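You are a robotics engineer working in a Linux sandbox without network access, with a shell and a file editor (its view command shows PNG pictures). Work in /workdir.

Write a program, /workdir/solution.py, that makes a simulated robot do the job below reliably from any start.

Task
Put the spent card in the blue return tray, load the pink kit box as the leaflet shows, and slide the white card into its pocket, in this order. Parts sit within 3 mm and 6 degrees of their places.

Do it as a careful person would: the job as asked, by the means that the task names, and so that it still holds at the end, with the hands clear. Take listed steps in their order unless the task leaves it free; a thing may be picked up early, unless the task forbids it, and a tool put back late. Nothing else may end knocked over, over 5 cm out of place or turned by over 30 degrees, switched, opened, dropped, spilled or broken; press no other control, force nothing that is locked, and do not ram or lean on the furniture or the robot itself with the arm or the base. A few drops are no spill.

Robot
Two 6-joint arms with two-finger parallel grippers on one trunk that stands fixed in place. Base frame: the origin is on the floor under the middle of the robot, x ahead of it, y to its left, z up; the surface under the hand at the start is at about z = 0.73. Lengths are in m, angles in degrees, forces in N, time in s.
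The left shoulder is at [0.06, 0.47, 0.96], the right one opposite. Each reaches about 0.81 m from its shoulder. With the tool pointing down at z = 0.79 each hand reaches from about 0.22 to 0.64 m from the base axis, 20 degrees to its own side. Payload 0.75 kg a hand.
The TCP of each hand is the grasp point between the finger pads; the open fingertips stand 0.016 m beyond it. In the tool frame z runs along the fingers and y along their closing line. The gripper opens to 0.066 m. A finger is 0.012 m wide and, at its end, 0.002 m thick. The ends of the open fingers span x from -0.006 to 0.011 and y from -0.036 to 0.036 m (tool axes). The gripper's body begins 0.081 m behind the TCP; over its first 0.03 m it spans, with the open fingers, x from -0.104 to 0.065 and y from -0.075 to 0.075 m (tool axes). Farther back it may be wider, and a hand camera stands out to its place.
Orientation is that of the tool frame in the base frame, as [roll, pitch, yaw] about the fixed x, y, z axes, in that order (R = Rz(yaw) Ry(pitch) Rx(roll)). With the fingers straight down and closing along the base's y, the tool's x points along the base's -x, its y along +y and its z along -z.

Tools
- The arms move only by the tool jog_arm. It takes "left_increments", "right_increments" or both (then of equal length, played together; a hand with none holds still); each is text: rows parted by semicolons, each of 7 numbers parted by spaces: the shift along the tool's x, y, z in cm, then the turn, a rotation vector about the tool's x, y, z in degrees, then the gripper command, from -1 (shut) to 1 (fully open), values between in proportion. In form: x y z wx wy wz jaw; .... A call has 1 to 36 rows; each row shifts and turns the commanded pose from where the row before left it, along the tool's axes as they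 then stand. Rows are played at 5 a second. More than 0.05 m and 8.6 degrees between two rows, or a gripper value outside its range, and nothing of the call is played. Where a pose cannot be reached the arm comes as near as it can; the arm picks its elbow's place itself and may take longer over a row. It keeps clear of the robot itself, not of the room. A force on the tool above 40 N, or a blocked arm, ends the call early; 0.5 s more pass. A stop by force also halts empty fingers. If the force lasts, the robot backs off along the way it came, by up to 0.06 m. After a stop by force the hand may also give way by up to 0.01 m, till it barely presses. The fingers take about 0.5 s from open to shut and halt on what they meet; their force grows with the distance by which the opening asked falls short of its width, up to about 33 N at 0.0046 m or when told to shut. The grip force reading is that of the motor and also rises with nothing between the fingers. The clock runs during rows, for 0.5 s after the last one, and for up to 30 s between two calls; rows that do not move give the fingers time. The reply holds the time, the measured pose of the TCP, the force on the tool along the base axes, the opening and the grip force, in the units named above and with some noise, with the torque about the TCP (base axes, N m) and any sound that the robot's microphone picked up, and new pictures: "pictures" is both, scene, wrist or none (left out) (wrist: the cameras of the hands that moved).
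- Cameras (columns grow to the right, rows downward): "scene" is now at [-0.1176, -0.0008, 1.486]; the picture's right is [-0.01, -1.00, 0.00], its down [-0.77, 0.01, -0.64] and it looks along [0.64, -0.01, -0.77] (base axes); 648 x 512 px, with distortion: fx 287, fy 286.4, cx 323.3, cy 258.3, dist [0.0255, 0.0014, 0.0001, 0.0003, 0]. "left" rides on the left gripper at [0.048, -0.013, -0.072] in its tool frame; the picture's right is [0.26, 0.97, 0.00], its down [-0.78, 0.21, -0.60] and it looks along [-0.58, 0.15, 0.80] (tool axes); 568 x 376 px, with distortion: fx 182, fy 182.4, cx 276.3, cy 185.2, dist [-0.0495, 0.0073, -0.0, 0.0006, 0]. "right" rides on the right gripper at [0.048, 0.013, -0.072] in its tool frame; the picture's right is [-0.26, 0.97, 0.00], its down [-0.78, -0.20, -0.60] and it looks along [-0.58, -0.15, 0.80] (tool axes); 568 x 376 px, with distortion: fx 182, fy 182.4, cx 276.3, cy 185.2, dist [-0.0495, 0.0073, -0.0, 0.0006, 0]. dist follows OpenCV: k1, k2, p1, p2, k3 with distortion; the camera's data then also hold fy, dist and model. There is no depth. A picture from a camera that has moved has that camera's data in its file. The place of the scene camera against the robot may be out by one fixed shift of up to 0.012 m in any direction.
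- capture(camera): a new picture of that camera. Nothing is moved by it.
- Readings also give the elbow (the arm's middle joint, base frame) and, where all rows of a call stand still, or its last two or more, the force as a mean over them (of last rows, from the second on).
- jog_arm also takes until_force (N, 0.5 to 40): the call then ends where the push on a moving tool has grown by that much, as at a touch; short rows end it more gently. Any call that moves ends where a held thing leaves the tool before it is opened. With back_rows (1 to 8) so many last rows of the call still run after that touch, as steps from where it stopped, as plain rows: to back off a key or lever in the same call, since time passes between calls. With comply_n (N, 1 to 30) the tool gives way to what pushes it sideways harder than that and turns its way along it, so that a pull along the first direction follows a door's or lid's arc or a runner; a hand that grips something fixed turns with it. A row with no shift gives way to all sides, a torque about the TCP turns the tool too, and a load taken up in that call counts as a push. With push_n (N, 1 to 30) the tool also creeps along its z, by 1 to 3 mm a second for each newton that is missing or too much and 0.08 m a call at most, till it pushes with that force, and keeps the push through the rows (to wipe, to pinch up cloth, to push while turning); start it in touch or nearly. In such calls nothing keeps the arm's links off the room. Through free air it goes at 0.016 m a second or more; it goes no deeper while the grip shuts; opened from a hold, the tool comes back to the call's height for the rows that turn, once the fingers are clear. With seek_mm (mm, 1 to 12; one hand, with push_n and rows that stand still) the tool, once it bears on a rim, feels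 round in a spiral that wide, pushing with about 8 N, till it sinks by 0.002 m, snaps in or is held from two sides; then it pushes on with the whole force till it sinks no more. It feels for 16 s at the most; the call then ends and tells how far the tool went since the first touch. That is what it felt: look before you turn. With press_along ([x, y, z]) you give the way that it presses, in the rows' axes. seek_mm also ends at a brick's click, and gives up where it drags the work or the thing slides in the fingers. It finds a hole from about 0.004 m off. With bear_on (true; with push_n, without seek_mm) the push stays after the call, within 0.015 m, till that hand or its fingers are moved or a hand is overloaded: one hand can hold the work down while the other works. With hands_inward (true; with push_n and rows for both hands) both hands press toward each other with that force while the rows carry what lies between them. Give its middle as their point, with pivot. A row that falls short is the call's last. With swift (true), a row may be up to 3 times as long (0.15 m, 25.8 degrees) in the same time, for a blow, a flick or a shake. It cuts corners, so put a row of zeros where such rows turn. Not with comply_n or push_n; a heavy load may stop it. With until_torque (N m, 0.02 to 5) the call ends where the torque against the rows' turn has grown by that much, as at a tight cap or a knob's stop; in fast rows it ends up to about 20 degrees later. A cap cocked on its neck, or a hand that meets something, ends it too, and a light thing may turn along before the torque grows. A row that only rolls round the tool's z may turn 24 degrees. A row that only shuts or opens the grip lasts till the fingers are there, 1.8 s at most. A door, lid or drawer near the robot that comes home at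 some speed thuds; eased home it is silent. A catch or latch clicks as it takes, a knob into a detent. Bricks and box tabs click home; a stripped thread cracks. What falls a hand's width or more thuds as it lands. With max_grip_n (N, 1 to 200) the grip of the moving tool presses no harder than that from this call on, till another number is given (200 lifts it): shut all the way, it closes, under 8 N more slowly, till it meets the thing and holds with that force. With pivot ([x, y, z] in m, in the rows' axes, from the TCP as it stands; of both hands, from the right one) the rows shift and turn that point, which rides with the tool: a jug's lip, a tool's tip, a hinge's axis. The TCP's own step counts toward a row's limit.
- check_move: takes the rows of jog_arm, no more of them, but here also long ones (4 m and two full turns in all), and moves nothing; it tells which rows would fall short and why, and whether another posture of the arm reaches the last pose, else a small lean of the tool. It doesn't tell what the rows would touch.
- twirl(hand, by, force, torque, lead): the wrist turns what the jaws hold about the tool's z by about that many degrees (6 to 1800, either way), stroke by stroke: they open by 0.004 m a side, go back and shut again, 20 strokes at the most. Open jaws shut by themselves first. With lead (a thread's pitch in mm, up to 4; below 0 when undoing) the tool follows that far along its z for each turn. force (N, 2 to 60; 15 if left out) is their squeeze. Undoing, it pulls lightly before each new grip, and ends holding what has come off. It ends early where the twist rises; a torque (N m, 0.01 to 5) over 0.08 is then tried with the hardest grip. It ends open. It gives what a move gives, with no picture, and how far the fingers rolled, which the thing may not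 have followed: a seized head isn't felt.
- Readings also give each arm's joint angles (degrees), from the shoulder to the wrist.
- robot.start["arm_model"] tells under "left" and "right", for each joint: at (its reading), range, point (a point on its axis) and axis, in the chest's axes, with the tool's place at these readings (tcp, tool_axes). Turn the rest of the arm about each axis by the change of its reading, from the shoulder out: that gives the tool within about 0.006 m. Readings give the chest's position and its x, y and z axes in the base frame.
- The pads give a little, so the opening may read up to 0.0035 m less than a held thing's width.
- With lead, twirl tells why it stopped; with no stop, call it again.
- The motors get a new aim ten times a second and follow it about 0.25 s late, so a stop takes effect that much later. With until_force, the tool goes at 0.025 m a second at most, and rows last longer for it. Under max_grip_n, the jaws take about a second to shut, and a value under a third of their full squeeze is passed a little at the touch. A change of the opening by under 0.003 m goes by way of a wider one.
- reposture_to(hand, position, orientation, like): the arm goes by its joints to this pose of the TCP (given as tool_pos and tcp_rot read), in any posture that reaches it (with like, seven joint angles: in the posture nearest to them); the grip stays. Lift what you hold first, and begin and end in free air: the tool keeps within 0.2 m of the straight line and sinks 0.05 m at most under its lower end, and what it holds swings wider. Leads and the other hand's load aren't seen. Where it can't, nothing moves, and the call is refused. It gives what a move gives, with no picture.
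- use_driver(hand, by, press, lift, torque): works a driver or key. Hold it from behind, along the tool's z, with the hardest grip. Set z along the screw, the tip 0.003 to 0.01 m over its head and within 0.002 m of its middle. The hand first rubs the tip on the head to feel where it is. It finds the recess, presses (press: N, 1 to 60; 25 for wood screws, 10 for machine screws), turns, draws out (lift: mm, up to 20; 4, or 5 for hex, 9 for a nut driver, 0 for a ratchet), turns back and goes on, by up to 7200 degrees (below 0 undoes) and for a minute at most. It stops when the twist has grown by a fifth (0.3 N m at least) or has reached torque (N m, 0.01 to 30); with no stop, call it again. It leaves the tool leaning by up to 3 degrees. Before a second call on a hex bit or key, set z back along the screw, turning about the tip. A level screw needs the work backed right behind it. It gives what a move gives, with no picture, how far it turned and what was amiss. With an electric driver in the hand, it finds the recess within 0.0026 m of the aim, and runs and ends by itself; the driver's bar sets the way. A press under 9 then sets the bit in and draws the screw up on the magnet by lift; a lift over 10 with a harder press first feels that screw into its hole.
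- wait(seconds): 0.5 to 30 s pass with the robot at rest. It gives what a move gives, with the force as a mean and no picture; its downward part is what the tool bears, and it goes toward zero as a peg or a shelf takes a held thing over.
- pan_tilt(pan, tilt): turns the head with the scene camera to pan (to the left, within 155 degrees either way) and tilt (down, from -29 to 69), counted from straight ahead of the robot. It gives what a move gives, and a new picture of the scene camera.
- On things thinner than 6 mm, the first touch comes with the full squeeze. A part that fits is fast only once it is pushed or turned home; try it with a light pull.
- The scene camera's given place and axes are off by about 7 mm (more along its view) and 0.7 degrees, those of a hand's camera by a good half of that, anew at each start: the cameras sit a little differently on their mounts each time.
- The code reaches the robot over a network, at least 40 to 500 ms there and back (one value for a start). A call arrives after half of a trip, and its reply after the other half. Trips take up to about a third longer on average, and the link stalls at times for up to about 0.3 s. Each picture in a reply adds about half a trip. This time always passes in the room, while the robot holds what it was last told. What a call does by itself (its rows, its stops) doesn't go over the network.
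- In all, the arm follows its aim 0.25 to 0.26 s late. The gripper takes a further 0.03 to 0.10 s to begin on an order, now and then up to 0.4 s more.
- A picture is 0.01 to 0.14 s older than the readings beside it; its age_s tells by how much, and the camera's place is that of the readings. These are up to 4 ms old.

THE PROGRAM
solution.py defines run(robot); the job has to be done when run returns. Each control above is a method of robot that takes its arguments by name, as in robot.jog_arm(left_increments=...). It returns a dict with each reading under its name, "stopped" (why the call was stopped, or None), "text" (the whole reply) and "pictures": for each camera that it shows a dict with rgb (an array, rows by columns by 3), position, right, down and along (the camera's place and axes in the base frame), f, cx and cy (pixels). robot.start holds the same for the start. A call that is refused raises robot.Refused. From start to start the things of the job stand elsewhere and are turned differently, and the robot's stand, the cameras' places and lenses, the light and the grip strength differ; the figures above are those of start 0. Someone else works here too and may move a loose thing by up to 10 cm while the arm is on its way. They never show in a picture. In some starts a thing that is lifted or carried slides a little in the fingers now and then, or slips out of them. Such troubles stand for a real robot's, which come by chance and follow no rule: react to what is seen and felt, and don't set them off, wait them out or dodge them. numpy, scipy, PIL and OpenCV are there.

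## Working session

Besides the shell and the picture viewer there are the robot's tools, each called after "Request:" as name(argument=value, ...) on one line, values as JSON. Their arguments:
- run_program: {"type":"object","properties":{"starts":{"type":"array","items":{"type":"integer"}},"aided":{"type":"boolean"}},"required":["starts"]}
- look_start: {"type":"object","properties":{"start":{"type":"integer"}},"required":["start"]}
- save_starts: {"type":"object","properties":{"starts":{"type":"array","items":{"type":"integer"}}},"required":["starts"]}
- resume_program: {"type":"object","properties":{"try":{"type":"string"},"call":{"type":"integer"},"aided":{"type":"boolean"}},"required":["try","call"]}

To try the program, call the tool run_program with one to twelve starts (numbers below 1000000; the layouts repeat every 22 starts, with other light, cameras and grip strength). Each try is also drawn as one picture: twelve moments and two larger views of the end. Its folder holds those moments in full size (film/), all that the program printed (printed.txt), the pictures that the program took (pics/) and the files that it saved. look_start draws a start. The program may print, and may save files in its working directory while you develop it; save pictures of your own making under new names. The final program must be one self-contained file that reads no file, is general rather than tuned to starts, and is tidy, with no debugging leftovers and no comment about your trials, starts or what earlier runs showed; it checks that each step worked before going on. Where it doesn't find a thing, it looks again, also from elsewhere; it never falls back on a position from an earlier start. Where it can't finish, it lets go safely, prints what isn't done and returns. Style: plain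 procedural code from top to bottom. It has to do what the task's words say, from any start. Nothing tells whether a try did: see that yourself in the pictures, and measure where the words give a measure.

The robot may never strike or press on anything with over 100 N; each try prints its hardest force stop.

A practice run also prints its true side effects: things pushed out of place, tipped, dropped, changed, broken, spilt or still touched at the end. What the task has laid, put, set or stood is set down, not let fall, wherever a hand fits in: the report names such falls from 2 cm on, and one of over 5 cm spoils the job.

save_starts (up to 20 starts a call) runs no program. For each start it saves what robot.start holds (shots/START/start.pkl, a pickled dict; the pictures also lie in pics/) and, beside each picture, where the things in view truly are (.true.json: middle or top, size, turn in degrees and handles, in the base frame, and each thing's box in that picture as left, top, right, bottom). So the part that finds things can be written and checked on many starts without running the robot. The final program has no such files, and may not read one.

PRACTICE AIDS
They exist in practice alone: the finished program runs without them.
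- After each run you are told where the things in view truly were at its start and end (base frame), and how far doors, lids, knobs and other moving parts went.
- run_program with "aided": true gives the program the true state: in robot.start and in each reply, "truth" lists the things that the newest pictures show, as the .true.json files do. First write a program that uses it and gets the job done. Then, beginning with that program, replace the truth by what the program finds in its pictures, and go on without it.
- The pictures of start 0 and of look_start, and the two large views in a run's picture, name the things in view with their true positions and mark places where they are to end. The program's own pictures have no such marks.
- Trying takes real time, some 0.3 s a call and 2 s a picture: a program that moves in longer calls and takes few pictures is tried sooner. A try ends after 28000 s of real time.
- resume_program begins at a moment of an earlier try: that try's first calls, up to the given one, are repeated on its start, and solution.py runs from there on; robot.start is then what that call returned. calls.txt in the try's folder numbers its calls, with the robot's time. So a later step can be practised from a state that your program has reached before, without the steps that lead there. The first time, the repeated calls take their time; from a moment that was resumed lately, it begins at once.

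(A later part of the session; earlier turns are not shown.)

```bash
cd /workdir && cat src/55_survey.py src/40_find.py dev/harness.py
```

```text
# ---------------------------------------------------------------- surveying

CLEAR = 0.4
PARTS_SIDE = (-0.32, -0.62), (0.2, 0.22)
LEVELS = [(0.002, (-0.3, -0.6), (0.2, 0.6)), (FOAM, (-0.135, -0.175), (0.135, 0.175))]
LOOKOUTS = [(-0.22, -0.42, 0.02), (-0.07, -0.42, 0.02), (0.08, -0.38, 0.02), (-0.1, -0.3, 0.02), (-0.23, -0.25, 0.02),
            (-0.24, -0.05, 0.02)]
MORE_LOOKOUTS = [(-0.07, -0.09, FOAM), (0.05, -0.08, FOAM), (-0.07, 0.09, FOAM), (0.05, 0.08, FOAM), (-0.24, 0.1, 0.02),
                 (-0.22, 0.3, 0.02), (0.05, 0.27, 0.02)]


def viewpoint(hand, target, reach, swing=0, lean=0):
    """A tool pose from which the hand's camera has the point in clear view, beside the fingers."""
    blocks, screen, best = obstacles(hand), stacked(box_walls()), (NO_GOOD, None)
    for far, aside, tilt in itertools.product((0, 0.04, 0.08, 0.13), range(-75, 76, 25), range(-30, 61, 15)):
        ray = apply(mount_of(hand), (reach + far) * unit(np.array([0, -0.42, 1])))
        pose = shift(*target) @ pointing(heading_to(hand, target) + aside, tilt) @ shift(*-ray)
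        q = joints_for(hand, pose)
        if q is None:
            continue
        merit = comfort(q) - 25 * far - ((aside - swing) / 35) ** 2 - ((tilt - lean) / 25) ** 2
        if merit > best[0] and clearance(hand, q, OPEN, blocks, load_of(hand)) > 0.025:
            merit -= 10 * hidden(np.array([target]) + [0, 0, 0.01], (pose @ mount_of(hand))[:3, 3], screen)[0]
            best = max(best, (merit, pose), key=lambda b: b[0])
    return best[1]


def look_at(hand, target, reach=0.24, swing=0, lean=0):
    """A list with a view of the point, or an empty one if the hand finds no place to look from."""
    pose = viewpoint(hand, target, reach, swing, lean)
    if pose is None:
        return []
    travel(hand, pose)
    return [look(hand)]


def look_round(points, reach, swing):
    """The head's view with the arms out of the way, and views of these points by the hand on their side."""
    for hand in HANDS:
        go_home(hand)
    views = [head_view()]
    for point in points:
        go_home(OTHER[hand_for(point)])
        views += look_at(hand_for(point), point, reach, swing)
    return views


def hand_for(point):
    return "left" if point[1] > 0 else "right"


def colour_mask(view, colour):
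    red, green, blue = view["image"].transpose(2, 0, 1)
    if colour == "blue":
        return (blue - red > 0.55 * (view["image"].mean(2) + 12)) & (blue > green) & (view["free"] > 0)
    return (np.minimum(red, green) - blue > 0.2 * (red + 15)) & (red > 0.95 * green) & (view["free"] > 0)


def share_of(views, colour, points):
    """How many of the points that show in the views have that colour, as a share."""
    hits = seen = 0
    for view in views:
        uv = pixels(view, points[~hidden(points, view["pose"][:3, 3], stacked(box_walls()))])[None]
        if uv.size:
            hits += look_up(colour_mask(view, colour).astype(np.float32), uv).sum()
            seen += look_up(view["free"], uv).sum()
    return hits / max(seen, 1)


def blue_patch(view, side):
    """The middle of what the head sees of blue on that side of the box."""
    rows, columns = np.nonzero(colour_mask(view, "blue"))
    points = on_level(view, np.column_stack([columns, rows]), 0.04) if len(rows) else np.zeros((0, 3))
    points = points[(np.abs(points[:, 0]) < 0.35) & (np.abs(points[:, 1] * side - 0.47) < 0.47 - OUTER[1])]
    return np.median(points, 0) if len(points) > 20 else None


def fit_blue(views, points, near):
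    """Shift and turn the points over the table till they lie on blue in all the views."""
    tries = np.array([[near[0], near[1], 0]])
    for metres, angle, blur in ((0.045, 2, 6), (0.015, 0.15, 3), (0.005, 0.05, 1.5), (0.002, 0.02, 1)):
        tries = np.vstack([tries, tries[DICE.integers(len(tries), size=4000)] + DICE.normal(size=(4000, 3)) * (metres, metres, angle)])
        flat = (points[:, 0] + 1j * points[:, 1]) * np.exp(1j * tries[:, 2:]) + tries[:, :1] + 1j * tries[:, 1:2]
        placed, merit = np.dstack([flat.real, flat.imag, np.broadcast_to(points[:, 2], flat.shape)]), 0
        for view in views:
            image = cv2.GaussianBlur((colour_mask(view, "blue") - 0.4 * view["free"]).astype(np.float32), (0, 0), blur)
            merit = merit + look_up(image, pixels(view, placed)).mean(1)
        tries = tries[np.argsort(-merit)[:25]]
    return shift(*tries[0, :2], 0) @ turn("z", tries[0, 2] / DEG)


def scan(views, kind, low, high, lie=shift(0, 0, 0.002)):
    """The likeliest places of a part in this region, each with how well its edges show there."""
    step, side = 0.0025, 16
    counts = np.ceil((np.array(high) - low) / (step * side)).astype(int)
    cells = (np.array(list(itertools.product(range(side), repeat=2))) - (side - 1) / 2) * step
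    moves = np.hstack([cells @ lie[:2, :3], np.zeros((len(cells), 3))])
    total, weight, screen = np.zeros(counts * side), np.full(counts * side, 0.25), screens()
    for view in views:
        score, trust = np.zeros((2, *total.shape), np.float32)
        for i, j in np.ndindex(*counts):
            pose = shift(*(low + (np.array([i, j]) + 0.5) * step * side), 0) @ lie
            ahead = apply(inverse(view["pose"]), pose[:3, 3])
            sharp = min(view["f"] / np.linalg.norm(ahead) / 700, 1)
            if ahead[2] > 0.45 * np.linalg.norm(ahead) and sharp > 0.3:
                sums, count = agreement(view, pose, model_of(kind, pose, screen), moves, 0.7 * (sharp > 0.5))
                tile = np.s_[i * side:(i + 1) * side, j * side:(j + 1) * side]
                score[tile], trust[tile] = sums.reshape(side, side) / max(count, 1), sharp * min(count / 80, 1) ** 2
        total += (0.9 * cv2.dilate(score, np.ones((3, 3))) + 0.1 * score) * trust
        weight += trust
    merit = total / weight
    peaks = np.argwhere((merit == cv2.dilate(merit, np.ones((11, 11)))) & (merit > 0.3))
    return [(merit[i, j], shift(*(low + (np.array([i, j]) + 0.5) * step), 0) @ lie) for i, j in peaks]


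def resting_spread(thing, mm):
    """How far a thing at rest may be from where it is thought to be."""
    if thing["kind"] == "tray":
        return spread_of((mm, mm, 1.5), (0.2, 0.2, mm / 3))
    if thing["kind"] not in NESTS:
        return spread_of((mm, mm, 1.5), (1.5, 0.3, 0.5 + mm / 4))
    spin = 2 + 1.5 * mm if thing["kind"] == "stopper" else 0.1
    if lean_of(thing["pose"]) < 3:
        return spread_of((mm, mm, 2), (0.1, 0.1, spin))
    return spread_of(0.7 * mm, (1 + mm, 1 + mm, spin), shift(0, 0, size_of(thing)[2] / 2))


def locate(thing, views, spread):
    """Measure where a thing is. Tells whether it was there."""
    found = match(views, thing["kind"], pose_of(thing), spread, screens(thing))
    #DBG dbg('  locate', thing["kind"], fmt(found["pose"]), 'moved', untwist(inverse(pose_of(thing)) @ found["pose"]) * [1e3, 1e3, 1e3, 57, 57, 57], found["seen"], '%.2f %.2f' % (found["share"], found["clear"]), world['res'][:2], 'w %.1f' % (arms[thing['hand']]['width'] * 1e3) if thing['at'] == 'hand' else '')
    if found["clear"] > CLEAR:
        thing["pose"] = inverse(tool_of(thing["hand"])) @ found["pose"] if thing["at"] == "hand" else found["pose"]
    return found["clear"] > CLEAR


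def may_be_there(views, kind, pose):
    """Whether a part in this pose would be clear of all that is known, and has the right colour."""
    core = apply(pose, np.vstack([ring(0.007, z, ANY, 8)[:, :3] for z in (0.008, 0.017, 0.026)]))
    taken = any(np.linalg.norm(middle_of(t) - core.mean(0)) < 0.024 for t in things if t["kind"] in NESTS)
    return (not taken and distance(core.mean(0)[None], stacked(fixtures())) > -0.002
            and (share_of(views, "yellow", core) > 0.45) == (kind == "stopper"))


def find_parts(views):
    """Add the standing parts that the views show and that are not yet known."""
    sightings = [(merit, kind, pose) for kind in NESTS if count_of(kind) < len(NESTS[kind])
                 for merit, pose in scan(views, kind, *PARTS_SIDE)]
    for merit, kind, pose in sorted(sightings, key=lambda s: -s[0]):
        if count_of(kind) == len(NESTS[kind]) or not may_be_there(views, kind, pose):
            continue
        core, spread = apply(pose, ring(0.007, 0.017, ANY, 8)[:, :3]), resting_spread(dict(kind=kind, pose=pose), 5)
        fits = [match([view], kind, pose @ turn("z", spin), spread, screens(), 400)
                for view in views if "hand" in view and look_up(view["free"], pixels(view, core)[None]).mean() > 0.7
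                for spin in ((0, 20, 40) if kind == "stopper" else (0,))]
        best = max(fits, key=lambda f: f["clear"] * min(f["seen"], 90), default=dict(clear=0))
        #DBG dbg('  part?', kind, '%.2f' % merit, fmt(pose), '%.2f' % best["clear"], fmt(best.get("pose", pose)))
        if best["clear"] > 0.45:
            add(kind, best["pose"])


def fallen_fits(views, kind, near, radius, count):
    """The best fits of a part that stands or lies anyhow within this radius of a point."""
    attitudes = [SAME, turn("x", 180)] + [lying(kind, heading) for heading in range(0, 360, 15)]
    sightings, fits = [], []
    for (level, low, high), attitude in itertools.product(LEVELS, attitudes):
        low, high = np.maximum(low, near[:2] - radius), np.minimum(high, near[:2] + radius)
        if (low < high).all():
            sightings += scan(views, kind, low, high, resting(kind, attitude, np.array([0, 0, level])))
    for merit, pose in sorted(sightings, key=lambda s: -s[0]):
        middle = apply(pose, (0, 0, SIZES[kind][2] / 2))
        tried = sum(np.linalg.norm(f["middle"] - middle) < 0.02 for f in fits)
        if len(fits) < count and tried < 4 and may_be_there(views, kind, pose):
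            close = [view for view in views if "hand" in view]
            found = match(close, kind, pose, resting_spread(dict(kind=kind, pose=pose), 5), screens(), 600)
            fits.append(dict(found, middle=middle))
            #DBG dbg('  fallen?', kind, '%.2f' % merit, fmt(pose), '%.2f' % found["clear"], found["seen"], fmt(found["pose"]))
    return sorted(fits, key=lambda f: -f["clear"])


def search_part(kind):
    """Look for a part that was moved or has fallen: first near where it was lost, then everywhere."""
    near = world.get("lost at", np.zeros(3))
    for radius, swing in ((0.16, 0), (0.8, 30), (0.8, -30)):
        points = sorted(LOOKOUTS + MORE_LOOKOUTS, key=lambda p: np.linalg.norm(p[:2] - near[:2]))
        points = [p for k, p in enumerate(points) if k < 3 or np.linalg.norm(p[:2] - near[:2]) < radius]
        world["unseen"], seen = 0.06, []
        views = look_round(sorted(points, key=hand_for), 0.24, swing)
        world["unseen"] = 0
        for found in fallen_fits(views, kind, near, radius, 16):
            middle = found["middle"]
            if found["clear"] < 0.3 or len(seen) == 3 or any(np.linalg.norm(middle - other) < 0.03 for other in seen):
                continue
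            seen.append(middle)
            go_home(OTHER[hand_for(middle)])
            world["unseen"] = 0.06
            close = [view for aside in (-35, 35) for view in look_at(hand_for(middle), middle, 0.17, aside)]
            world["unseen"] = 0
            for best in fallen_fits(close, kind, middle, 0.02, 5)[:1]:
                if best["clear"] > 0.45:
                    return add(kind, best["pose"])
    raise Trouble(f"a {kind} is nowhere to be seen")


def find_tray(views, near):
    x, y, z = np.array(SIZES["tray"]) * (0.5, 0.5, 1) - 0.003
    pose = fit_blue(views, skin((-x, -y, 0.004), (x, y, z), 0.04), near)
    found = match([v for v in views if "hand" in v], "tray", pose, resting_spread(dict(kind="tray"), 6), screens())
    #DBG dbg('  tray', fmt(pose), fmt(found["pose"]), '%.2f' % found["clear"])
    if found["clear"] > 0.4:
        add("tray", found["pose"])


def find_stand(views, near):
    """Both dividers stand side by side in the stand, and the white card beside them."""
    face = skin((-0.128, 0, 0.045), (0.128, 0, 0.101), 0.03)
    pair = fit_blue(views, np.vstack([face + [0, 0.025, 0], face - [0, 0.025, 0]]), near)
    close, spread = [v for v in views if "hand" in v], spread_of((9, 4, 1), (1, 0.3, 1.5))
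    dividers = [match(close, "divider", pair @ shift(0, y, 0.008), spread, screens()) for y in (0.025, -0.025)]
    #DBG dbg('  dividers', fmt(pair), [(fmt(f["pose"]), '%.2f' % f["clear"]) for f in dividers])
    if min(f["clear"] for f in dividers) < 0.4:
        return
    plates = [add("divider", f["pose"]) for f in dividers]
    cards = [match(close, "white card", plate["pose"] @ shift(0, y, 0), spread_of((2, 1.5, 1), (1.5, 0.2, 0.5)), screens())
             for plate, y in zip(plates, (0.05, -0.05))]
    #DBG dbg('  cards', [(fmt(f["pose"]), '%.2f' % f["clear"]) for f in cards])
    best = int(np.argmax([f["clear"] for f in cards]))
    add("white card", cards[best]["pose"])
    add("stand", plates[best]["pose"] @ shift(0, 0, -0.008))


def survey_parts():
    """Look over the table for the parts, a second time from other places if need be."""
    for swing, reach in ((0, 0.24), (40, 0.2)):
        if any(count_of(kind) < len(NESTS[kind]) for kind in NESTS):
            world["unseen"] = 0.06
            views = look_round(LOOKOUTS, reach, swing)
            world["unseen"] = 0
            find_parts(views)


def survey_blue(kind, hand, finder):
    """Find the tray or the stand: roughly by its blue from the head, then closely from the hand on its side."""
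    for turned in (0, 25, -25):
        if count_of(kind):
            return
        views = look_round([], 0, 0)
        near = blue_patch(views[0], SIDE[hand])
        if near is None:
            near = np.array([0, 0.4 * SIDE[hand], 0.04])
        world["unseen"] = 0.105
        for swing in (-30, 30):
            views += look_at(hand, near, 0.28, swing + turned)
        world["unseen"] = 0
        finder(views, near)
    if not count_of(kind):
        raise Trouble(f"the {kind} is nowhere to be seen")


# ---------------------------------------------------------------- finding things

# The circles that show on each part: radius and height, a little inside the chamfered corners.
CIRCLES = {"pin": [(0.0148, 0.0003), (0.0148, 0.0067), (0.0096, 0.0496)],
           "stopper": [(0.0135, 0.0002), (0.0135, 0.0118), (0.0112, 0.0335)],
           "bump stop": [(0.0198, 0.0003), (0.0195, 0.0297), (0.0037, 0.0457)]}
FLATS = np.array([(np.cos(a * DEG), np.sin(a * DEG)) for a in (30, 90, 150)])


def within_part(kind, points):
    inside = False
    for k, (radius, low, high) in enumerate(PIECES[kind]):
        flat = points[..., :2]
        out = np.abs(flat @ FLATS.T).max(-1) if (kind, k) == ("stopper", 0) else np.linalg.norm(flat, axis=-1)
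        inside = inside | ((out < radius - 0.0005) & (points[..., 2] > low + 0.0005) & (points[..., 2] < high - 0.0005))
    return inside


def part_edges(kind, eye):
    edges = [ring(radius, z, ANY, 12 if radius < 0.005 else 36, kind == "stopper" and z < 0.02) for radius, z in CIRCLES[kind]]
    for k, (radius, low, high) in enumerate(PIECES[kind]):
        if (kind, k) == ("stopper", 0):
            radius, angles = radius / np.cos(30 * DEG), np.arange(6) * 60 * DEG
        elif np.hypot(eye[0], eye[1]) > 1.5 * radius:
            angles = np.arctan2(eye[1], eye[0]) + np.array([1, -1]) * np.arccos(radius / np.hypot(eye[0], eye[1]))
        else:
            continue
        slant = np.hypot(eye[0], eye[1]) / np.linalg.norm(eye)
        for c, s in zip(np.cos(angles), np.sin(angles)):
            edges.append(segment((radius * c, radius * s, low + 0.001), (radius * c, radius * s, high - 0.001),
                                 (c, s, 0), ANY, int((high - low) * slant / 0.0025) + 1))
    edges = np.vstack(edges)
    rays = edges[:, :3] + np.geomspace(0.0015, 0.045, 12)[:, None, None] * unit(eye - edges[:, :3])
    return edges[~within_part(kind, rays).any(0)]


def block_edges(size, eye, kind):
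    """The outline of a block as seen from a point."""
    half, middle, edges = np.array(size) / 2, np.array([0, 0, size[2] / 2]), []
    for along, first, second in ((0, 1, 2), (1, 2, 0), (2, 0, 1)):
        for s, t in itertools.product((1, -1), (1, -1)):
            facing = [sign * (eye - middle)[axis] > half[axis] for sign, axis in ((s, first), (t, second))]
            if facing[0] != facing[1] and half[along] > 0.005:
                out = np.eye(3)[first] * s + np.eye(3)[second] * t
                end = np.eye(3)[along] * (half[along] - 0.004)
                edges.append(segment(middle + out * half - end, middle + out * half + end, out, kind, int(18 + 120 * half[along])))
    return np.vstack(edges)


def hidden(points, eye, blocks):
    """Which points lie behind one of the blocks."""
    frames, halves = blocks
    start = frames[:, :3, :3] @ points.T + frames[:, :3, 3:]
    way = (frames[:, :3, :3] @ eye + frames[:, :3, 3])[:, :, None] - start + 1e-9
    a, b = (-halves[:, :, None] - start) / way, (halves[:, :, None] - start) / way
    return (np.maximum(np.minimum(a, b).max(1), 0) < np.minimum(np.maximum(a, b).min(1), 1)).any(0)


def screens(but=None):
    """The blocks that may hide a thing from a camera."""
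    blocks = [block((-0.14, -0.19, 0), (0.14, 0.19, FOAM - 0.002)), block((-0.158, -0.112, 0.137), (-0.155, 0.112, 0.152))]
    blocks += [block((-0.158, y - 0.014, 0.137), (-0.155, y + 0.014, 0.178)) for y in (0.098, -0.098)] + box_walls()
    for thing in things:
        if thing is not but:
            blocks += blocks_of(thing, pose_of(thing))
    return stacked(blocks)


def model_of(kind, pose, blocks=None):
    """The edges of that kind of thing that show from a point, when it is near the pose."""
    def model(eye, reach=None):
        if kind in NESTS:
            edges = part_edges(kind, eye)
        else:
            edges = block_edges(SIZES[kind], eye, BLUE if kind == "tray" else ANY)
        return edges if blocks is None else edges[~hidden(apply(pose, edges[:, :3]), apply(pose, eye), blocks)]
    return model


def edge_field(view, blur):
    """For each pixel, how clear an edge is there and which way it runs, as a vector of twice its angle."""
    if ("field", blur) not in view:
        image = cv2.GaussianBlur(view["image"], (0, 0), 0.7)
        light = cv2.GaussianBlur(image.mean(2), (0, 0), 2)[..., None] + 15
        across, down = (cv2.Sobel(image, -1, dx, 1 - dx, scale=1 / 8) / light for dx in (1, 0))
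        xx, yy, xy = (across * across).mean(2), (down * down).mean(2), (across * down).mean(2)
        field = np.dstack([xx - yy, 2 * xy]) * (cv2.erode(view["free"], np.ones((3, 3))) / (xx + yy + 0.022 ** 2))[..., None]
        view["field", blur] = cv2.GaussianBlur(field, (0, 0), blur) if blur else field
    return view["field", blur]


def agreement(view, pose, model, moves, blur=0):
    """For each small move of the model, the sum of how well its edges lie on the picture's; and their number."""
    edges, _, normal, _ = drawn(view, pose, model(apply(inverse(pose), view["pose"][:3, 3])))
    if not len(edges):
        return np.zeros(len(moves)), 0
    swing = np.cross(moves[:, None, 3:], np.eye(3))
    relative = inverse(view["pose"]) @ pose
    turns = ((np.eye(3) + swing + swing @ swing / 2) @ relative[:3, :3].T).astype(np.float32)
    points = edges[:, :3].astype(np.float32) @ turns + apply(relative, moves[:, None, :3]).astype(np.float32)
    field = look_up(edge_field(view, blur), project(view, points))
    doubled = np.column_stack([normal[:, 0] ** 2 - normal[:, 1] ** 2, 2 * normal[:, 0] * normal[:, 1]])
    return (field * doubled).sum((1, 2)), len(edges)


def match(views, kind, guess, spread, blocks=None, draws=900):
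    """Search around the guess for the pose that suits the pictures best, and refine it."""
    model, tries = model_of(kind, guess, blocks), np.zeros((1, 6))
    for width, share, blur in ((0.8, 1, 2.0), (1.5, 0.3, 2.0), (0.3, 0.7, 1.0), (0.1, 1, 0)):
        steps = np.clip(DICE.standard_t(4, (draws, 6)), -4, 4) * (DICE.random((draws, 6)) < share) * width
        tries = np.vstack([tries, tries[DICE.integers(len(tries), size=draws)] + steps])
        sums = [agreement(view, guess, model, tries @ spread.T, blur) for view in views]
        merit = sum(s for s, _ in sums) / max(sum(n for _, n in sums), 1) - 0.02 * np.log1p(np.square(tries) / 5).sum(1)
        tries = tries[np.argsort(-merit)[:12]]
    found = fit(views, model, guess, spread, (3, 2, 2), guess @ twist(spread @ tries[0]))
    sums = [agreement(view, found["pose"], model_of(kind, found["pose"], blocks), np.zeros((1, 6))) for view in views]
    seen = sum(n for _, n in sums)
    return dict(found, seen=seen, clear=float(sum(s[0] for s, _ in sums)) / max(seen, 25))

import pickle as _pk, time as _time, traceback as _tb, sys as _sys
_LOG=[]
class _Rec:
    def __init__(s,robot):
        s._r=robot; s.start=robot.start; s.Refused=robot.Refused; _LOG.append(dict(robot.start,call='start',args={},tag='start'))
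    def __getattr__(s,name):
        def f(**k):
            fr=_sys._getframe(1); st=[]
            while fr and len(st)<9 and fr.f_code.co_name not in('run','_main'): st.append(fr.f_code.co_name); fr=fr.f_back
            snap=_pk.dumps(({a:b for a,b in world.items() if a not in('robot','views')},arms,things)) if name!='capture' and any(n in st for n in('travel','grip')) else None
            t0=_time.time(); r=getattr(s._r,name)(**k); r['wall']=_time.time()-t0
            _LOG.append(dict(r,call=name,args=k,state=snap,tag='<'.join(st),cal={h:(a['cal'].copy(),a['mount'].copy()) for h,a in arms.items()},base=world.get('base'),head=world.get('head'),
                things=[{a:(b.copy() if isinstance(b,np.ndarray) else b) for a,b in t.items()} for t in things]))
            return r
        return f
def dbg(*a): print(f'[{len(_LOG)-1}]',*a)
def fmt(P): return '(%.1f %.1f %.1f | yaw %.1f lean %.1f)'%(*(P[:3,3]*1e3),yaw_of(P),lean_of(P))
def truth(): 
    return next((r['truth'] for r in reversed(_LOG) if r.get('truth')),[])
np.set_printoptions(suppress=True,linewidth=200,precision=2)
_main=run
def run(robot):
    t=_time.process_time(); w=_time.time()
    try: _main(_Rec(robot))
    except Exception: print(_tb.format_exc())
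    finally:
        _dump(); print('cpu',_time.process_time()-t,'wall',_time.time()-w,'calls',len(_LOG),'pics',sum(len(r.get('pictures',())) for r in _LOG)); print(' \n'*3000)
def restore(rundir,k):
    """dev only: take up the state that an earlier try had just before its call k+1"""
    L=_pk.load(open('/workdir/runs/'+rundir+'/log.pkl','rb')); st=L[k+1]['state']
    w,a,t=_pk.loads(st); world.update(w); arms.update(a); things[:]=t; _LOG[0]['truth0']=L[0].get('truth0',L[0].get('truth'))
def tell(kind):
    n={'pin':'flanged pin','stopper':'hex stopper','white card':'order card'}.get(kind,kind)
    T0=_LOG[0].get('truth0') or _LOG[0].get('truth')
    if not T0: return
    c=[t for t in T0 if t['name']=='spent card'][0]; B=np.array(c['centre'])*[1,1,0]+[.152,0,.73]
    dbg('  truth',[(np.round((np.r_[t['centre'][:2],t['foot_top_z'][0]]-B)*1e3).astype(int).tolist(),t['yaw'],t['tilt']) for t in truth() if t['name']==n and 'centre' in t])

def _dump():
    out=[]
    for r in _LOG:
        r=dict(r)
        if r.get('pictures'): r['pictures']={c:dict(p,rgb=cv2.imencode('.jpg',p['rgb'],[cv2.IMWRITE_JPEG_QUALITY,97,cv2.IMWRITE_JPEG_SAMPLING_FACTOR,cv2.IMWRITE_JPEG_SAMPLING_FACTOR_444])[1]) for c,p in r['pictures'].items()}
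        out.append(r)
    _pk.dump(out,open('log.pkl','wb'))
```

```bash
cd /workdir && cat src/20_edges.py
```

```text
# ---------------------------------------------------------------- fitting edge models to pictures

# An edge sample is a row: point, direction, outward normal, kind.
PINK, SLOT, NEST, DARK, BLUE, YELLOW, ANY = range(7)


def segment(a, b, outward, kind, count=None):
    a, b = np.array(a, float), np.array(b, float)
    count = count or max(2, round(np.linalg.norm(b - a) / 0.005))
    share = (np.arange(count)[:, None] + 0.5) / count
    return np.hstack([a + share * (b - a), np.tile([*unit(b - a), *outward, kind], (count, 1))])


def ring(radius, z, kind, count=28, hexagon=False):
    """A circle, or a hexagon with its corners on the x axis and its flats at that radius."""
    angle = (np.arange(count) + 0.5) * 2 * np.pi / count
    face = (np.floor(angle / (60 * DEG)) + 0.5) * 60 * DEG if hexagon else angle
    reach, zero = radius / np.cos(angle - face), np.zeros(count)
    return np.column_stack([reach * np.cos(angle), reach * np.sin(angle), zero + z, -np.sin(face), np.cos(face),
                            zero, np.cos(face), np.sin(face), zero, zero + kind])


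def project(view, points):
    """Pixels of points given in the camera's frame."""
    depth = np.maximum(points[..., 2], 1e-3)
    x, y = points[..., 0] / depth, points[..., 1] / depth
    k1, k2, p1, p2, k3 = view["dist"]
    r = np.minimum(x * x + y * y, 9)
    s = 1 + r * (k1 + r * (k2 + r * k3))
    return np.stack([view["cx"] + view["f"] * (x * s + 2 * p1 * x * y + p2 * (r + 2 * x * x)),
                     view["cy"] + view["fy"] * (y * s + p1 * (r + 2 * y * y) + 2 * p2 * x * y)], -1)


def pixels(view, points):
    return project(view, apply(inverse(view["pose"]), points))


def on_level(view, uv, z):
    """Where the rays through these pixels meet the level z."""
    matrix = np.array([[view["f"], 0, view["cx"]], [0, view["fy"], view["cy"]], [0, 0, 1]])
    flat = cv2.undistortPoints(np.array(uv, float).reshape(-1, 1, 2), matrix, np.array(view["dist"], float))
    rays = np.column_stack([flat.reshape(-1, 2), np.ones(len(flat))]) @ view["pose"][:3, :3].T
    eye = view["pose"][:3, 3]
    return eye + rays * ((z - eye[2]) / np.minimum(rays[:, 2], -1e-3))[:, None]


def look_up(image, uv):
    uv = uv.astype(np.float32)
    return cv2.remap(image, uv[..., 0], uv[..., 1], cv2.INTER_LINEAR)


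def blank(view, mask, points):
    """Blank the outline of a convex solid, given in the camera's frame, in a mask."""
    points = points[points[:, 2] > 0.004]
    if len(points) > 2:
        hull = cv2.convexHull(np.clip(project(view, points), -5000, 5000).round().astype(np.int32))
        cv2.fillConvexPoly(mask, hull, 0)
        cv2.polylines(mask, [hull], True, 0, 2)


def edge_strength(kind, colours, line_width):
    """How well each place along the search lines looks like an edge of that kind."""
    red, green, blue = colours.transpose(2, 0, 1)
    light = colours.mean(2) + 12
    tint = np.ptp(colours, axis=2) / light

    def inside(a, n=5):
        return np.roll(a, n, 1)

    def outside(a, n=6):
        return np.roll(a, -n, 1)

    def slope(a):
        return gaussian_filter1d(a, 1.6, axis=1, order=1)

    if kind == PINK:
        pink = np.minimum(red - green, 2 * (blue - green) + (red - green) / 4) / light
        plain = (outside(pink) < 0.15) & (outside(tint) < 0.45) & (outside(light) > 37)
        return -slope(red - green) / inside(light) * (inside(pink) > 0.3) * plain / 0.04
    if kind == SLOT:
        half = np.clip(np.round(line_width), 1, 14).astype(int)[:, None]
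        at, row, last = np.arange(light.shape[1]), np.arange(len(light))[:, None], light.shape[1] - 1
        total = np.cumsum(light, 1)
        a, b = np.clip(at - half, 1, last), np.clip(at + half, 0, last)
        middle = (total[row, b] - total[row, a - 1]) / (b - a + 1)
        a, b = np.clip(at - half - 3, 0, last), np.clip(at + half + 3, 0, last)
        banks = (light[row, a] + light[row, b]) / 2
        even = (np.abs(light[row, a] - light[row, b]) < 0.4 * banks) & (tint[row, a] < 0.45) & (tint[row, b] < 0.45)
        return (1 - middle / banks) * even / 0.18
    if kind == NEST:
        return slope(light) / outside(light, 4) * (outside(tint, 4) < 0.45) * (inside(tint, 4) < 0.55) / 0.012
    if kind == DARK:
        return slope(light) / (inside(light) + 8) * (inside(light, 9) < 125) / 0.05
    if kind == BLUE:
        return -slope(blue - red) / inside(light) * (inside(blue - red) > 0.4 * inside(light)) / 0.04
    if kind == YELLOW:
        return -slope(green - blue) / inside(light) * (inside(green - blue) > 0.25 * inside(light)) / 0.025
    return np.sqrt((slope(colours) ** 2).mean(2)) / (inside(light, 3) + outside(light, 3)) * 2 / 0.015


def drawn(view, pose, edges):
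    """The edge samples that fall in the picture, with their pixels, outward normals and pixels per metre across."""
    relative = inverse(view["pose"]) @ pose
    points = apply(relative, edges[:, :3])
    uv = project(view, points)
    along = project(view, apply(relative, edges[:, :3] + 1e-4 * edges[:, 3:6])) - uv
    out = project(view, apply(relative, edges[:, :3] + 1e-4 * edges[:, 6:9])) - uv
    normal = unit(along[:, ::-1] * [1, -1])
    scale = (normal * out).sum(1) * 1e4
    normal *= np.sign(scale)[:, None]
    seen = (points[:, 2] > 0.02) & (np.hypot(points[:, 0], points[:, 1]) < 2.3 * points[:, 2])
    if seen.any():
        seen &= look_up(view["free"], np.stack([uv - 2 * normal, uv + 2 * normal], 1)).min(1) > 0.99
    return edges[seen], uv[seen], normal[seen], np.abs(scale[seen])


def find_edges(view, pose, edges, reach):
    """Search across each visible edge sample. Gives those found, where, their normals, and how many were visible."""
    edges, uv, normal, scale = drawn(view, pose, edges)
    if not len(edges):
        return edges, uv, normal, 0
    steps = np.arange(-np.ceil(reach) - 8, np.ceil(reach) + 8.1, 0.5)
    lines = uv[:, None] + steps[:, None] * normal[:, None]
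    colours = sum(look_up(view["image"], lines + k * normal[:, None, ::-1] * [1, -1]) for k in (-1, 0, 1)) / 3
    free = look_up(view["free"], lines) > 0.99
    strength = np.zeros(free.shape)
    for kind in np.unique(edges[:, 9]):
        rows = edges[:, 9] == kind
        strength[rows] = edge_strength(kind, colours[rows], scale[rows] * 0.005)
    strength = np.maximum(strength, 0) * (free & np.roll(free, 3, 1) & np.roll(free, -3, 1))
    before, after = np.roll(strength, 1, 1), np.roll(strength, -1, 1)
    peaks = (strength > 1) & (strength >= before) & (strength >= after) & (np.abs(steps) <= reach)
    merit = peaks * np.sqrt(strength) * (1 - 0.5 * (steps / reach) ** 2)
    best, row = merit.argmax(1), np.arange(len(edges))
    a, b, c = before[row, best], strength[row, best], after[row, best]
    offset = steps[best] + 0.25 * (a - c) / np.minimum(a - 2 * b + c, -1e-6)
    found = merit[row, best] > 0
    return edges[found], (uv + offset[:, None] * normal)[found], normal[found], len(edges)


def fit(views, model, guess, spread, reaches, start=None):
    """Fit a model's edges to pictures, from a guess with this spread (columns of shifts and turns in its own axes).

    model(eye, reach) gives the edges seen from a point of its own frame.
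    Gives the pose, what the pictures tell of it (an information matrix), and the number and share of edges that fit.
    """
    pose, prior = guess if start is None else start, np.linalg.inv(spread @ spread.T)
    for reach in reaches:
        matches = [find_edges(v, pose, model(apply(inverse(pose), v["pose"][:3, 3]), reach), reach) for v in views]
        width = max(reach * 0.45, 1.0)
        for _ in range(3):
            misses, slopes = [], []
            for view, (edges, uv, normal, _) in zip(views, matches):
                relative = inverse(view["pose"]) @ pose
                points = apply(relative, edges[:, :3])
                nudged = project(view, points + 1e-5 * np.vstack([np.zeros(3), relative[:3, :3].T])[:, None])
                across = ((nudged - uv) * normal).sum(2)
                slope = (across[1:] - across[0]).T * 1e5
                misses.append(across[0])
                slopes.append(np.hstack([slope, np.cross(edges[:, :3], slope)]))
            miss, slope = np.concatenate(misses), np.vstack(slopes)
            weight = 1 / (1 + (miss / width) ** 2) ** 2 / width ** 2
            info = slope.T @ (slope * weight[:, None])
            pull = slope.T @ (weight * miss) + prior @ untwist(inverse(guess) @ pose)
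            pose = pose @ twist(-np.linalg.solve(info + prior, pull))
    good = int((np.abs(miss) < 0.9).sum())
    return dict(pose=pose, info=info, good=good, share=good / max(sum(m[3] for m in matches), 1))


def spread_of(mm, degrees, frame=np.eye(4)):
    """A spread along and about the axes of a frame, which is given in the model's own frame."""
    axes = frame[:3, :3]
    carried = np.block([[axes, np.cross(frame[:3, 3], axes.T).T], [np.zeros((3, 3)), axes]])
    return carried * np.r_[np.broadcast_to(mm, 3) * 1e-3, np.broadcast_to(degrees, 3) * DEG]


def box_edges(eye, reach):
    """The edges of the rim and the insert that show from this point."""
    edges = []
    for s in (1, -1):
        if s * eye[0] < OUTER[0] - 0.005 and eye[2] > RIM:
            edges.append(segment((s * OUTER[0], -0.18, RIM), (s * OUTER[0], 0.18, RIM), (s, 0, 1), PINK))
        if s * eye[1] < OUTER[1] - 0.005 and eye[2] > RIM:
            edges.append(segment((-0.13, s * OUTER[1], RIM), (0.13, s * OUTER[1], RIM), (0, s, 1), PINK))
        if (s * eye[0] - RIM_INNER[0]) * np.sign(eye[2] - RIM) > 0.005:
            edges.append(segment((s * RIM_INNER[0], -0.17, RIM), (s * RIM_INNER[0], 0.17, RIM), (-s, 0, 1), PINK))
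        if s * eye[0] < INNER[0] - 0.02:
            edges.append(segment((s * INNER[0], -0.165, FOAM), (s * INNER[0], 0.165, FOAM), (-s, 0, 0), PINK))
        if s * eye[1] < INNER[1] - 0.005:
            edges.append(segment((-0.125, s * INNER[1], FOAM), (0.125, s * INNER[1], FOAM), (0, -s, 0), PINK))
    edges += [segment((-0.125, y, FOAM), (0.125, y, FOAM), (0, 1, 0), SLOT) for y in SLOTS]
    if reach < 5:
        for kind, places in NESTS.items():
            rim = ring(NEST_RADIUS[kind], FOAM, NEST, 24, kind == "stopper")
            edges += [rim + np.r_[place, np.zeros(8)] for place in places]
    edges = np.vstack(edges)
    rays = eye - edges[:, :3]
    at_rim = edges[:, :3] + rays * np.clip((RIM - edges[:, 2]) / np.maximum(rays[:, 2], 1e-6), 0, 1)[:, None]
    return edges[(edges[:, 2] > FOAM + 0.01) | (np.abs(at_rim[:, :2]) < np.array(RIM_INNER) - 0.003).all(1)]


def finger_solids(width):
    """Both fingers as convex solids in the tool's frame."""
    blade = [(8, 0, 15), (-1.5, 0, 15), (8, 2.2, 15), (-1.5, 2.2, 15), (18.2, 4, -35), (18.2, 23.2, -35),
             (-22.7, 5.3, -45), (-22.7, 23.2, -45)]
    heel = [(x, y, z) for y in (5, 23.5) for x, z in ((18.2, -35), (26, -43), (29, -50), (28, -56), (22, -62),
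                                                     (20, -75), (-20, -75), (-27, -57), (-22.7, -45))]
    return [(np.array(solid) * 1e-3 + [0, width / 2, 0]) * [1, s, 1] for s in (1, -1) for solid in (blade, heel)]


def finger_edges(eye, reach):
    """The outline of the open fingers, in the tool's frame."""
    edges = []
    for s in (1, -1):
        a, b, c, o, p = (np.array([(8, -0.2, 15.1), (-1.4, -0.4, 15.3), (-22.7, 5.3, -45), (8, 2.2, 15),
                                   (18.2, 23.2, -35)]) * 1e-3 + [0, OPEN / 2, 0]) * [1, s, 1]
        edges += [segment(b, c, (-1, -s, 0), DARK, 30)[2:], segment(a, b, (0, -s, 1), DARK, 8)[1:-1],
                  segment(o, p, (1, s, 0), DARK, 30)[1:27 if s * eye[1] < 0 else 18]]
    return np.vstack(edges)


# ---------------------------------------------------------------- looking and calibrating

CAL_SPREAD = np.r_[0.015, 0.015, 0.004, np.array([2, 1, 1, 3, 3, 4] + [0.5] * 12) * DEG, [0.004] * 3, [0.35 * DEG] * 3]


def as_view(picture, pose):
    image = picture["rgb"].astype(np.float32)
    free = np.zeros(image.shape[:2], np.float32)
    free[2:-2, 2:-2] = 1
    return dict(picture, image=image, free=free, pose=pose)


def calibrate(hand):
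    """Find the arm's joint errors, its place and its camera's mount from all it has seen of box and fingers."""
    arm = arms[hand]
    for _ in range(3):
        normal, pull = np.diag(1 / CAL_SPREAD ** 2), -arm["cal"] / CAL_SPREAD ** 2
        for age, sight in enumerate(reversed(arm["sights"])):
            slope, info = np.zeros((6, 27)), sight["info"]
            if sight["q"] is None:
                camera = mount_of(hand)
                slope[:, 21:] = np.eye(6)
            else:
                tool, frames = true_chain(hand, sight["q"])
                camera, joints = tool @ mount_of(hand), joint_twists(frames, np.zeros(3))
                slope[:3, :3] = np.eye(3)
                slope[:, 3:21] = np.hstack([joints, joints * np.sin(sight["q"]), joints * np.cos(sight["q"])])
                slope[:3, 21:24] = slope[3:, 24:] = tool[:3, :3]
                slope[:3, 24:] = np.cross(tool[:3, 3], tool[:3, :3].T).T
                play = joints @ joints.T * ((0.02 if age == 0 else 0.07) * DEG) ** 2
                info = info @ np.linalg.inv(np.eye(6) + play @ info)
            miss = untwist(sight["camera"] @ inverse(camera))
            if arm.get("settled"):
                info = info / (1 + miss @ info @ miss / 60)
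            normal += slope.T @ info @ slope
            pull += slope.T @ info @ miss
        arm["cal"] = arm["cal"] + np.linalg.solve(normal, pull)


def blank_arm(view, hand):
    tool, frames = true_chain(hand, arms[hand]["q"])
    solids = [(tool, solid) for solid in finger_solids(arms[hand]["width"]) + [skin(*b, 1) for b in BODY_BLOCKS]]
    for frame, solid in solids + [(tool @ mount_of(hand), LENS), (frames[4], WRIST), (frames[3], FORE), (frames[1], UPPER)]:
        blank(view, view["free"], apply(inverse(view["pose"]) @ frame, solid))


def hand_view(hand):
    """A picture from a hand's camera, with its fingers and the other arm blanked."""
    picture = note(world["robot"].capture(camera=hand))["pictures"][hand]
    view = as_view(picture, tool_of(hand) @ mount_of(hand))
    for solid in finger_solids(arms[hand]["width"]):
        blank(view, view["free"], apply(inverse(mount_of(hand)), solid))
    blank_arm(view, OTHER[hand])
    return dict(view, hand=hand, q=arms[hand]["q"])


def sight_fingers(hand, view):
    """Find where the camera sits on the hand from the outline of the open fingers."""
    own = as_view(view, mount_of(hand))
    starts = [np.zeros(3)] + [0.006 * s * axis for s in (1, -1) for axis in np.eye(3)]
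    fits = [fit([own], finger_edges, shift(*s), spread_of(6, 0.3), (16, 11, 7, 4, 2.5, 2)) for s in starts]
    best = max(fits, key=lambda f: f["good"])
    if best["share"] > 0.6:
        arms[hand]["sights"].append(dict(q=None, camera=inverse(best["pose"]) @ own["pose"], info=best["info"]))
        calibrate(hand)
    return best["share"] > 0.6


def without(view, covers):
    """The view with these things blanked."""
    free = view["free"].copy()
    for thing in covers:
        blank(view, free, apply(inverse(view["pose"]) @ pose_of(thing), corners(size_of(thing)) * 1.1))
    return dict(view, free=free)


def fit_box(view, rough):
    """Fit the box to a picture; from several guesses if its place there is only roughly known."""
    view = without(view, [t for t in things if t["at"] != "rest" or t["kind"] == "spent card"])
    if not rough:
        return fit([view], box_edges, np.eye(4), spread_of(20, 4), (8, 4, 2.5, 2))
    fits = []
    for x, y in ((0, 0), (0.03, 0), (-0.03, 0), (0, 0.03), (0, -0.03)):
        fits.append(fit([view], box_edges, shift(x, y, 0), spread_of(25, 3), (34, 26, 18, 11, 7, 4, 2.5, 2)))
        if fits[-1]["share"] > 0.72:
            break
    return max(fits, key=lambda f: f["good"])


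def sight_box(hand, view, rough=False):
    """Refine the arm's calibration, and the view's pose, if the box shows in the view."""
    found = fit_box(view, rough)
    usable = found["share"] > 0.5 and found["good"] > (150 if rough else 60)
    if usable:
        arms[hand]["sights"].append(dict(q=view["q"], camera=inverse(found["pose"]) @ view["pose"], info=found["info"]))
        calibrate(hand)
        #DBG before = view["pose"]
        view["pose"] = true_chain(hand, view["q"])[0] @ mount_of(hand)
        #DBG tip = apply(inverse(mount_of(hand)), PAD); seen = apply(arms[hand]["sights"][-1]["camera"], tip); world['res'] = (found["good"], round(found["share"], 2), (apply(before, tip) - seen) * 1e3, (apply(view["pose"], tip) - seen) * 1e3)
    #DBG else: world['res'] = ('nobox', found["good"], round(found["share"], 2))
    return usable


def look(camera):
    if camera == "scene":
        return head_view()
    view = hand_view(camera)
    sight_box(camera, view)
    return view


def find_box():
    """Find the box with the head's camera, which fixes the frame that all else is given in."""
    for pan, tilt in ((0, 50), (15, 45), (-15, 55)):
        picture = note(world["robot"].pan_tilt(pan=pan, tilt=tilt))["pictures"]["scene"]
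        view = as_view(picture, camera_pose(picture))
        red, green, blue = view["image"].transpose(2, 0, 1)
        pink = np.minimum(red - green, 2 * (blue - green) + (red - green) / 4) > 0.3 * (view["image"].mean(2) + 12)
        count, labels, stats, _ = cv2.connectedComponentsWithStats(cv2.erode(pink.astype(np.uint8), np.ones((2, 2))))
        if count < 2:
            continue
        rows, columns = np.nonzero(labels == 1 + stats[1:, cv2.CC_STAT_AREA].argmax())
        table = 0.73
        outline = on_level(view, np.column_stack([columns, rows]), table + RIM)
        guess = shift(np.percentile(outline[:, 0], 99.5) - OUTER[0], np.percentile(outline[:, 1], [0.5, 99.5]).mean(), table)
        fits = [fit([view], box_edges, guess @ shift(x, 0, 0) @ turn("z", yaw), spread_of(20, (1, 1, 6)), (9, 6, 4, 2.5, 2))
                for x in (0, -0.02) for yaw in (0, 8, -8)]
        found = max(fits, key=lambda f: f["good"])
        if found["share"] > 0.5:
            world["base"] = inverse(shift(*found["pose"][:2, 3], table) @ turn("z", yaw_of(found["pose"])))
            world["head"] = inverse(found["pose"]) @ view["pose"]
            return dict(view, pose=world["head"])
    raise Trouble("the kit box is not in sight")


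def head_view():
    view = as_view(note(world["robot"].capture(camera="scene"))["pictures"]["scene"], world["head"])
    for hand in HANDS:
        blank_arm(view, hand)
    return view
```

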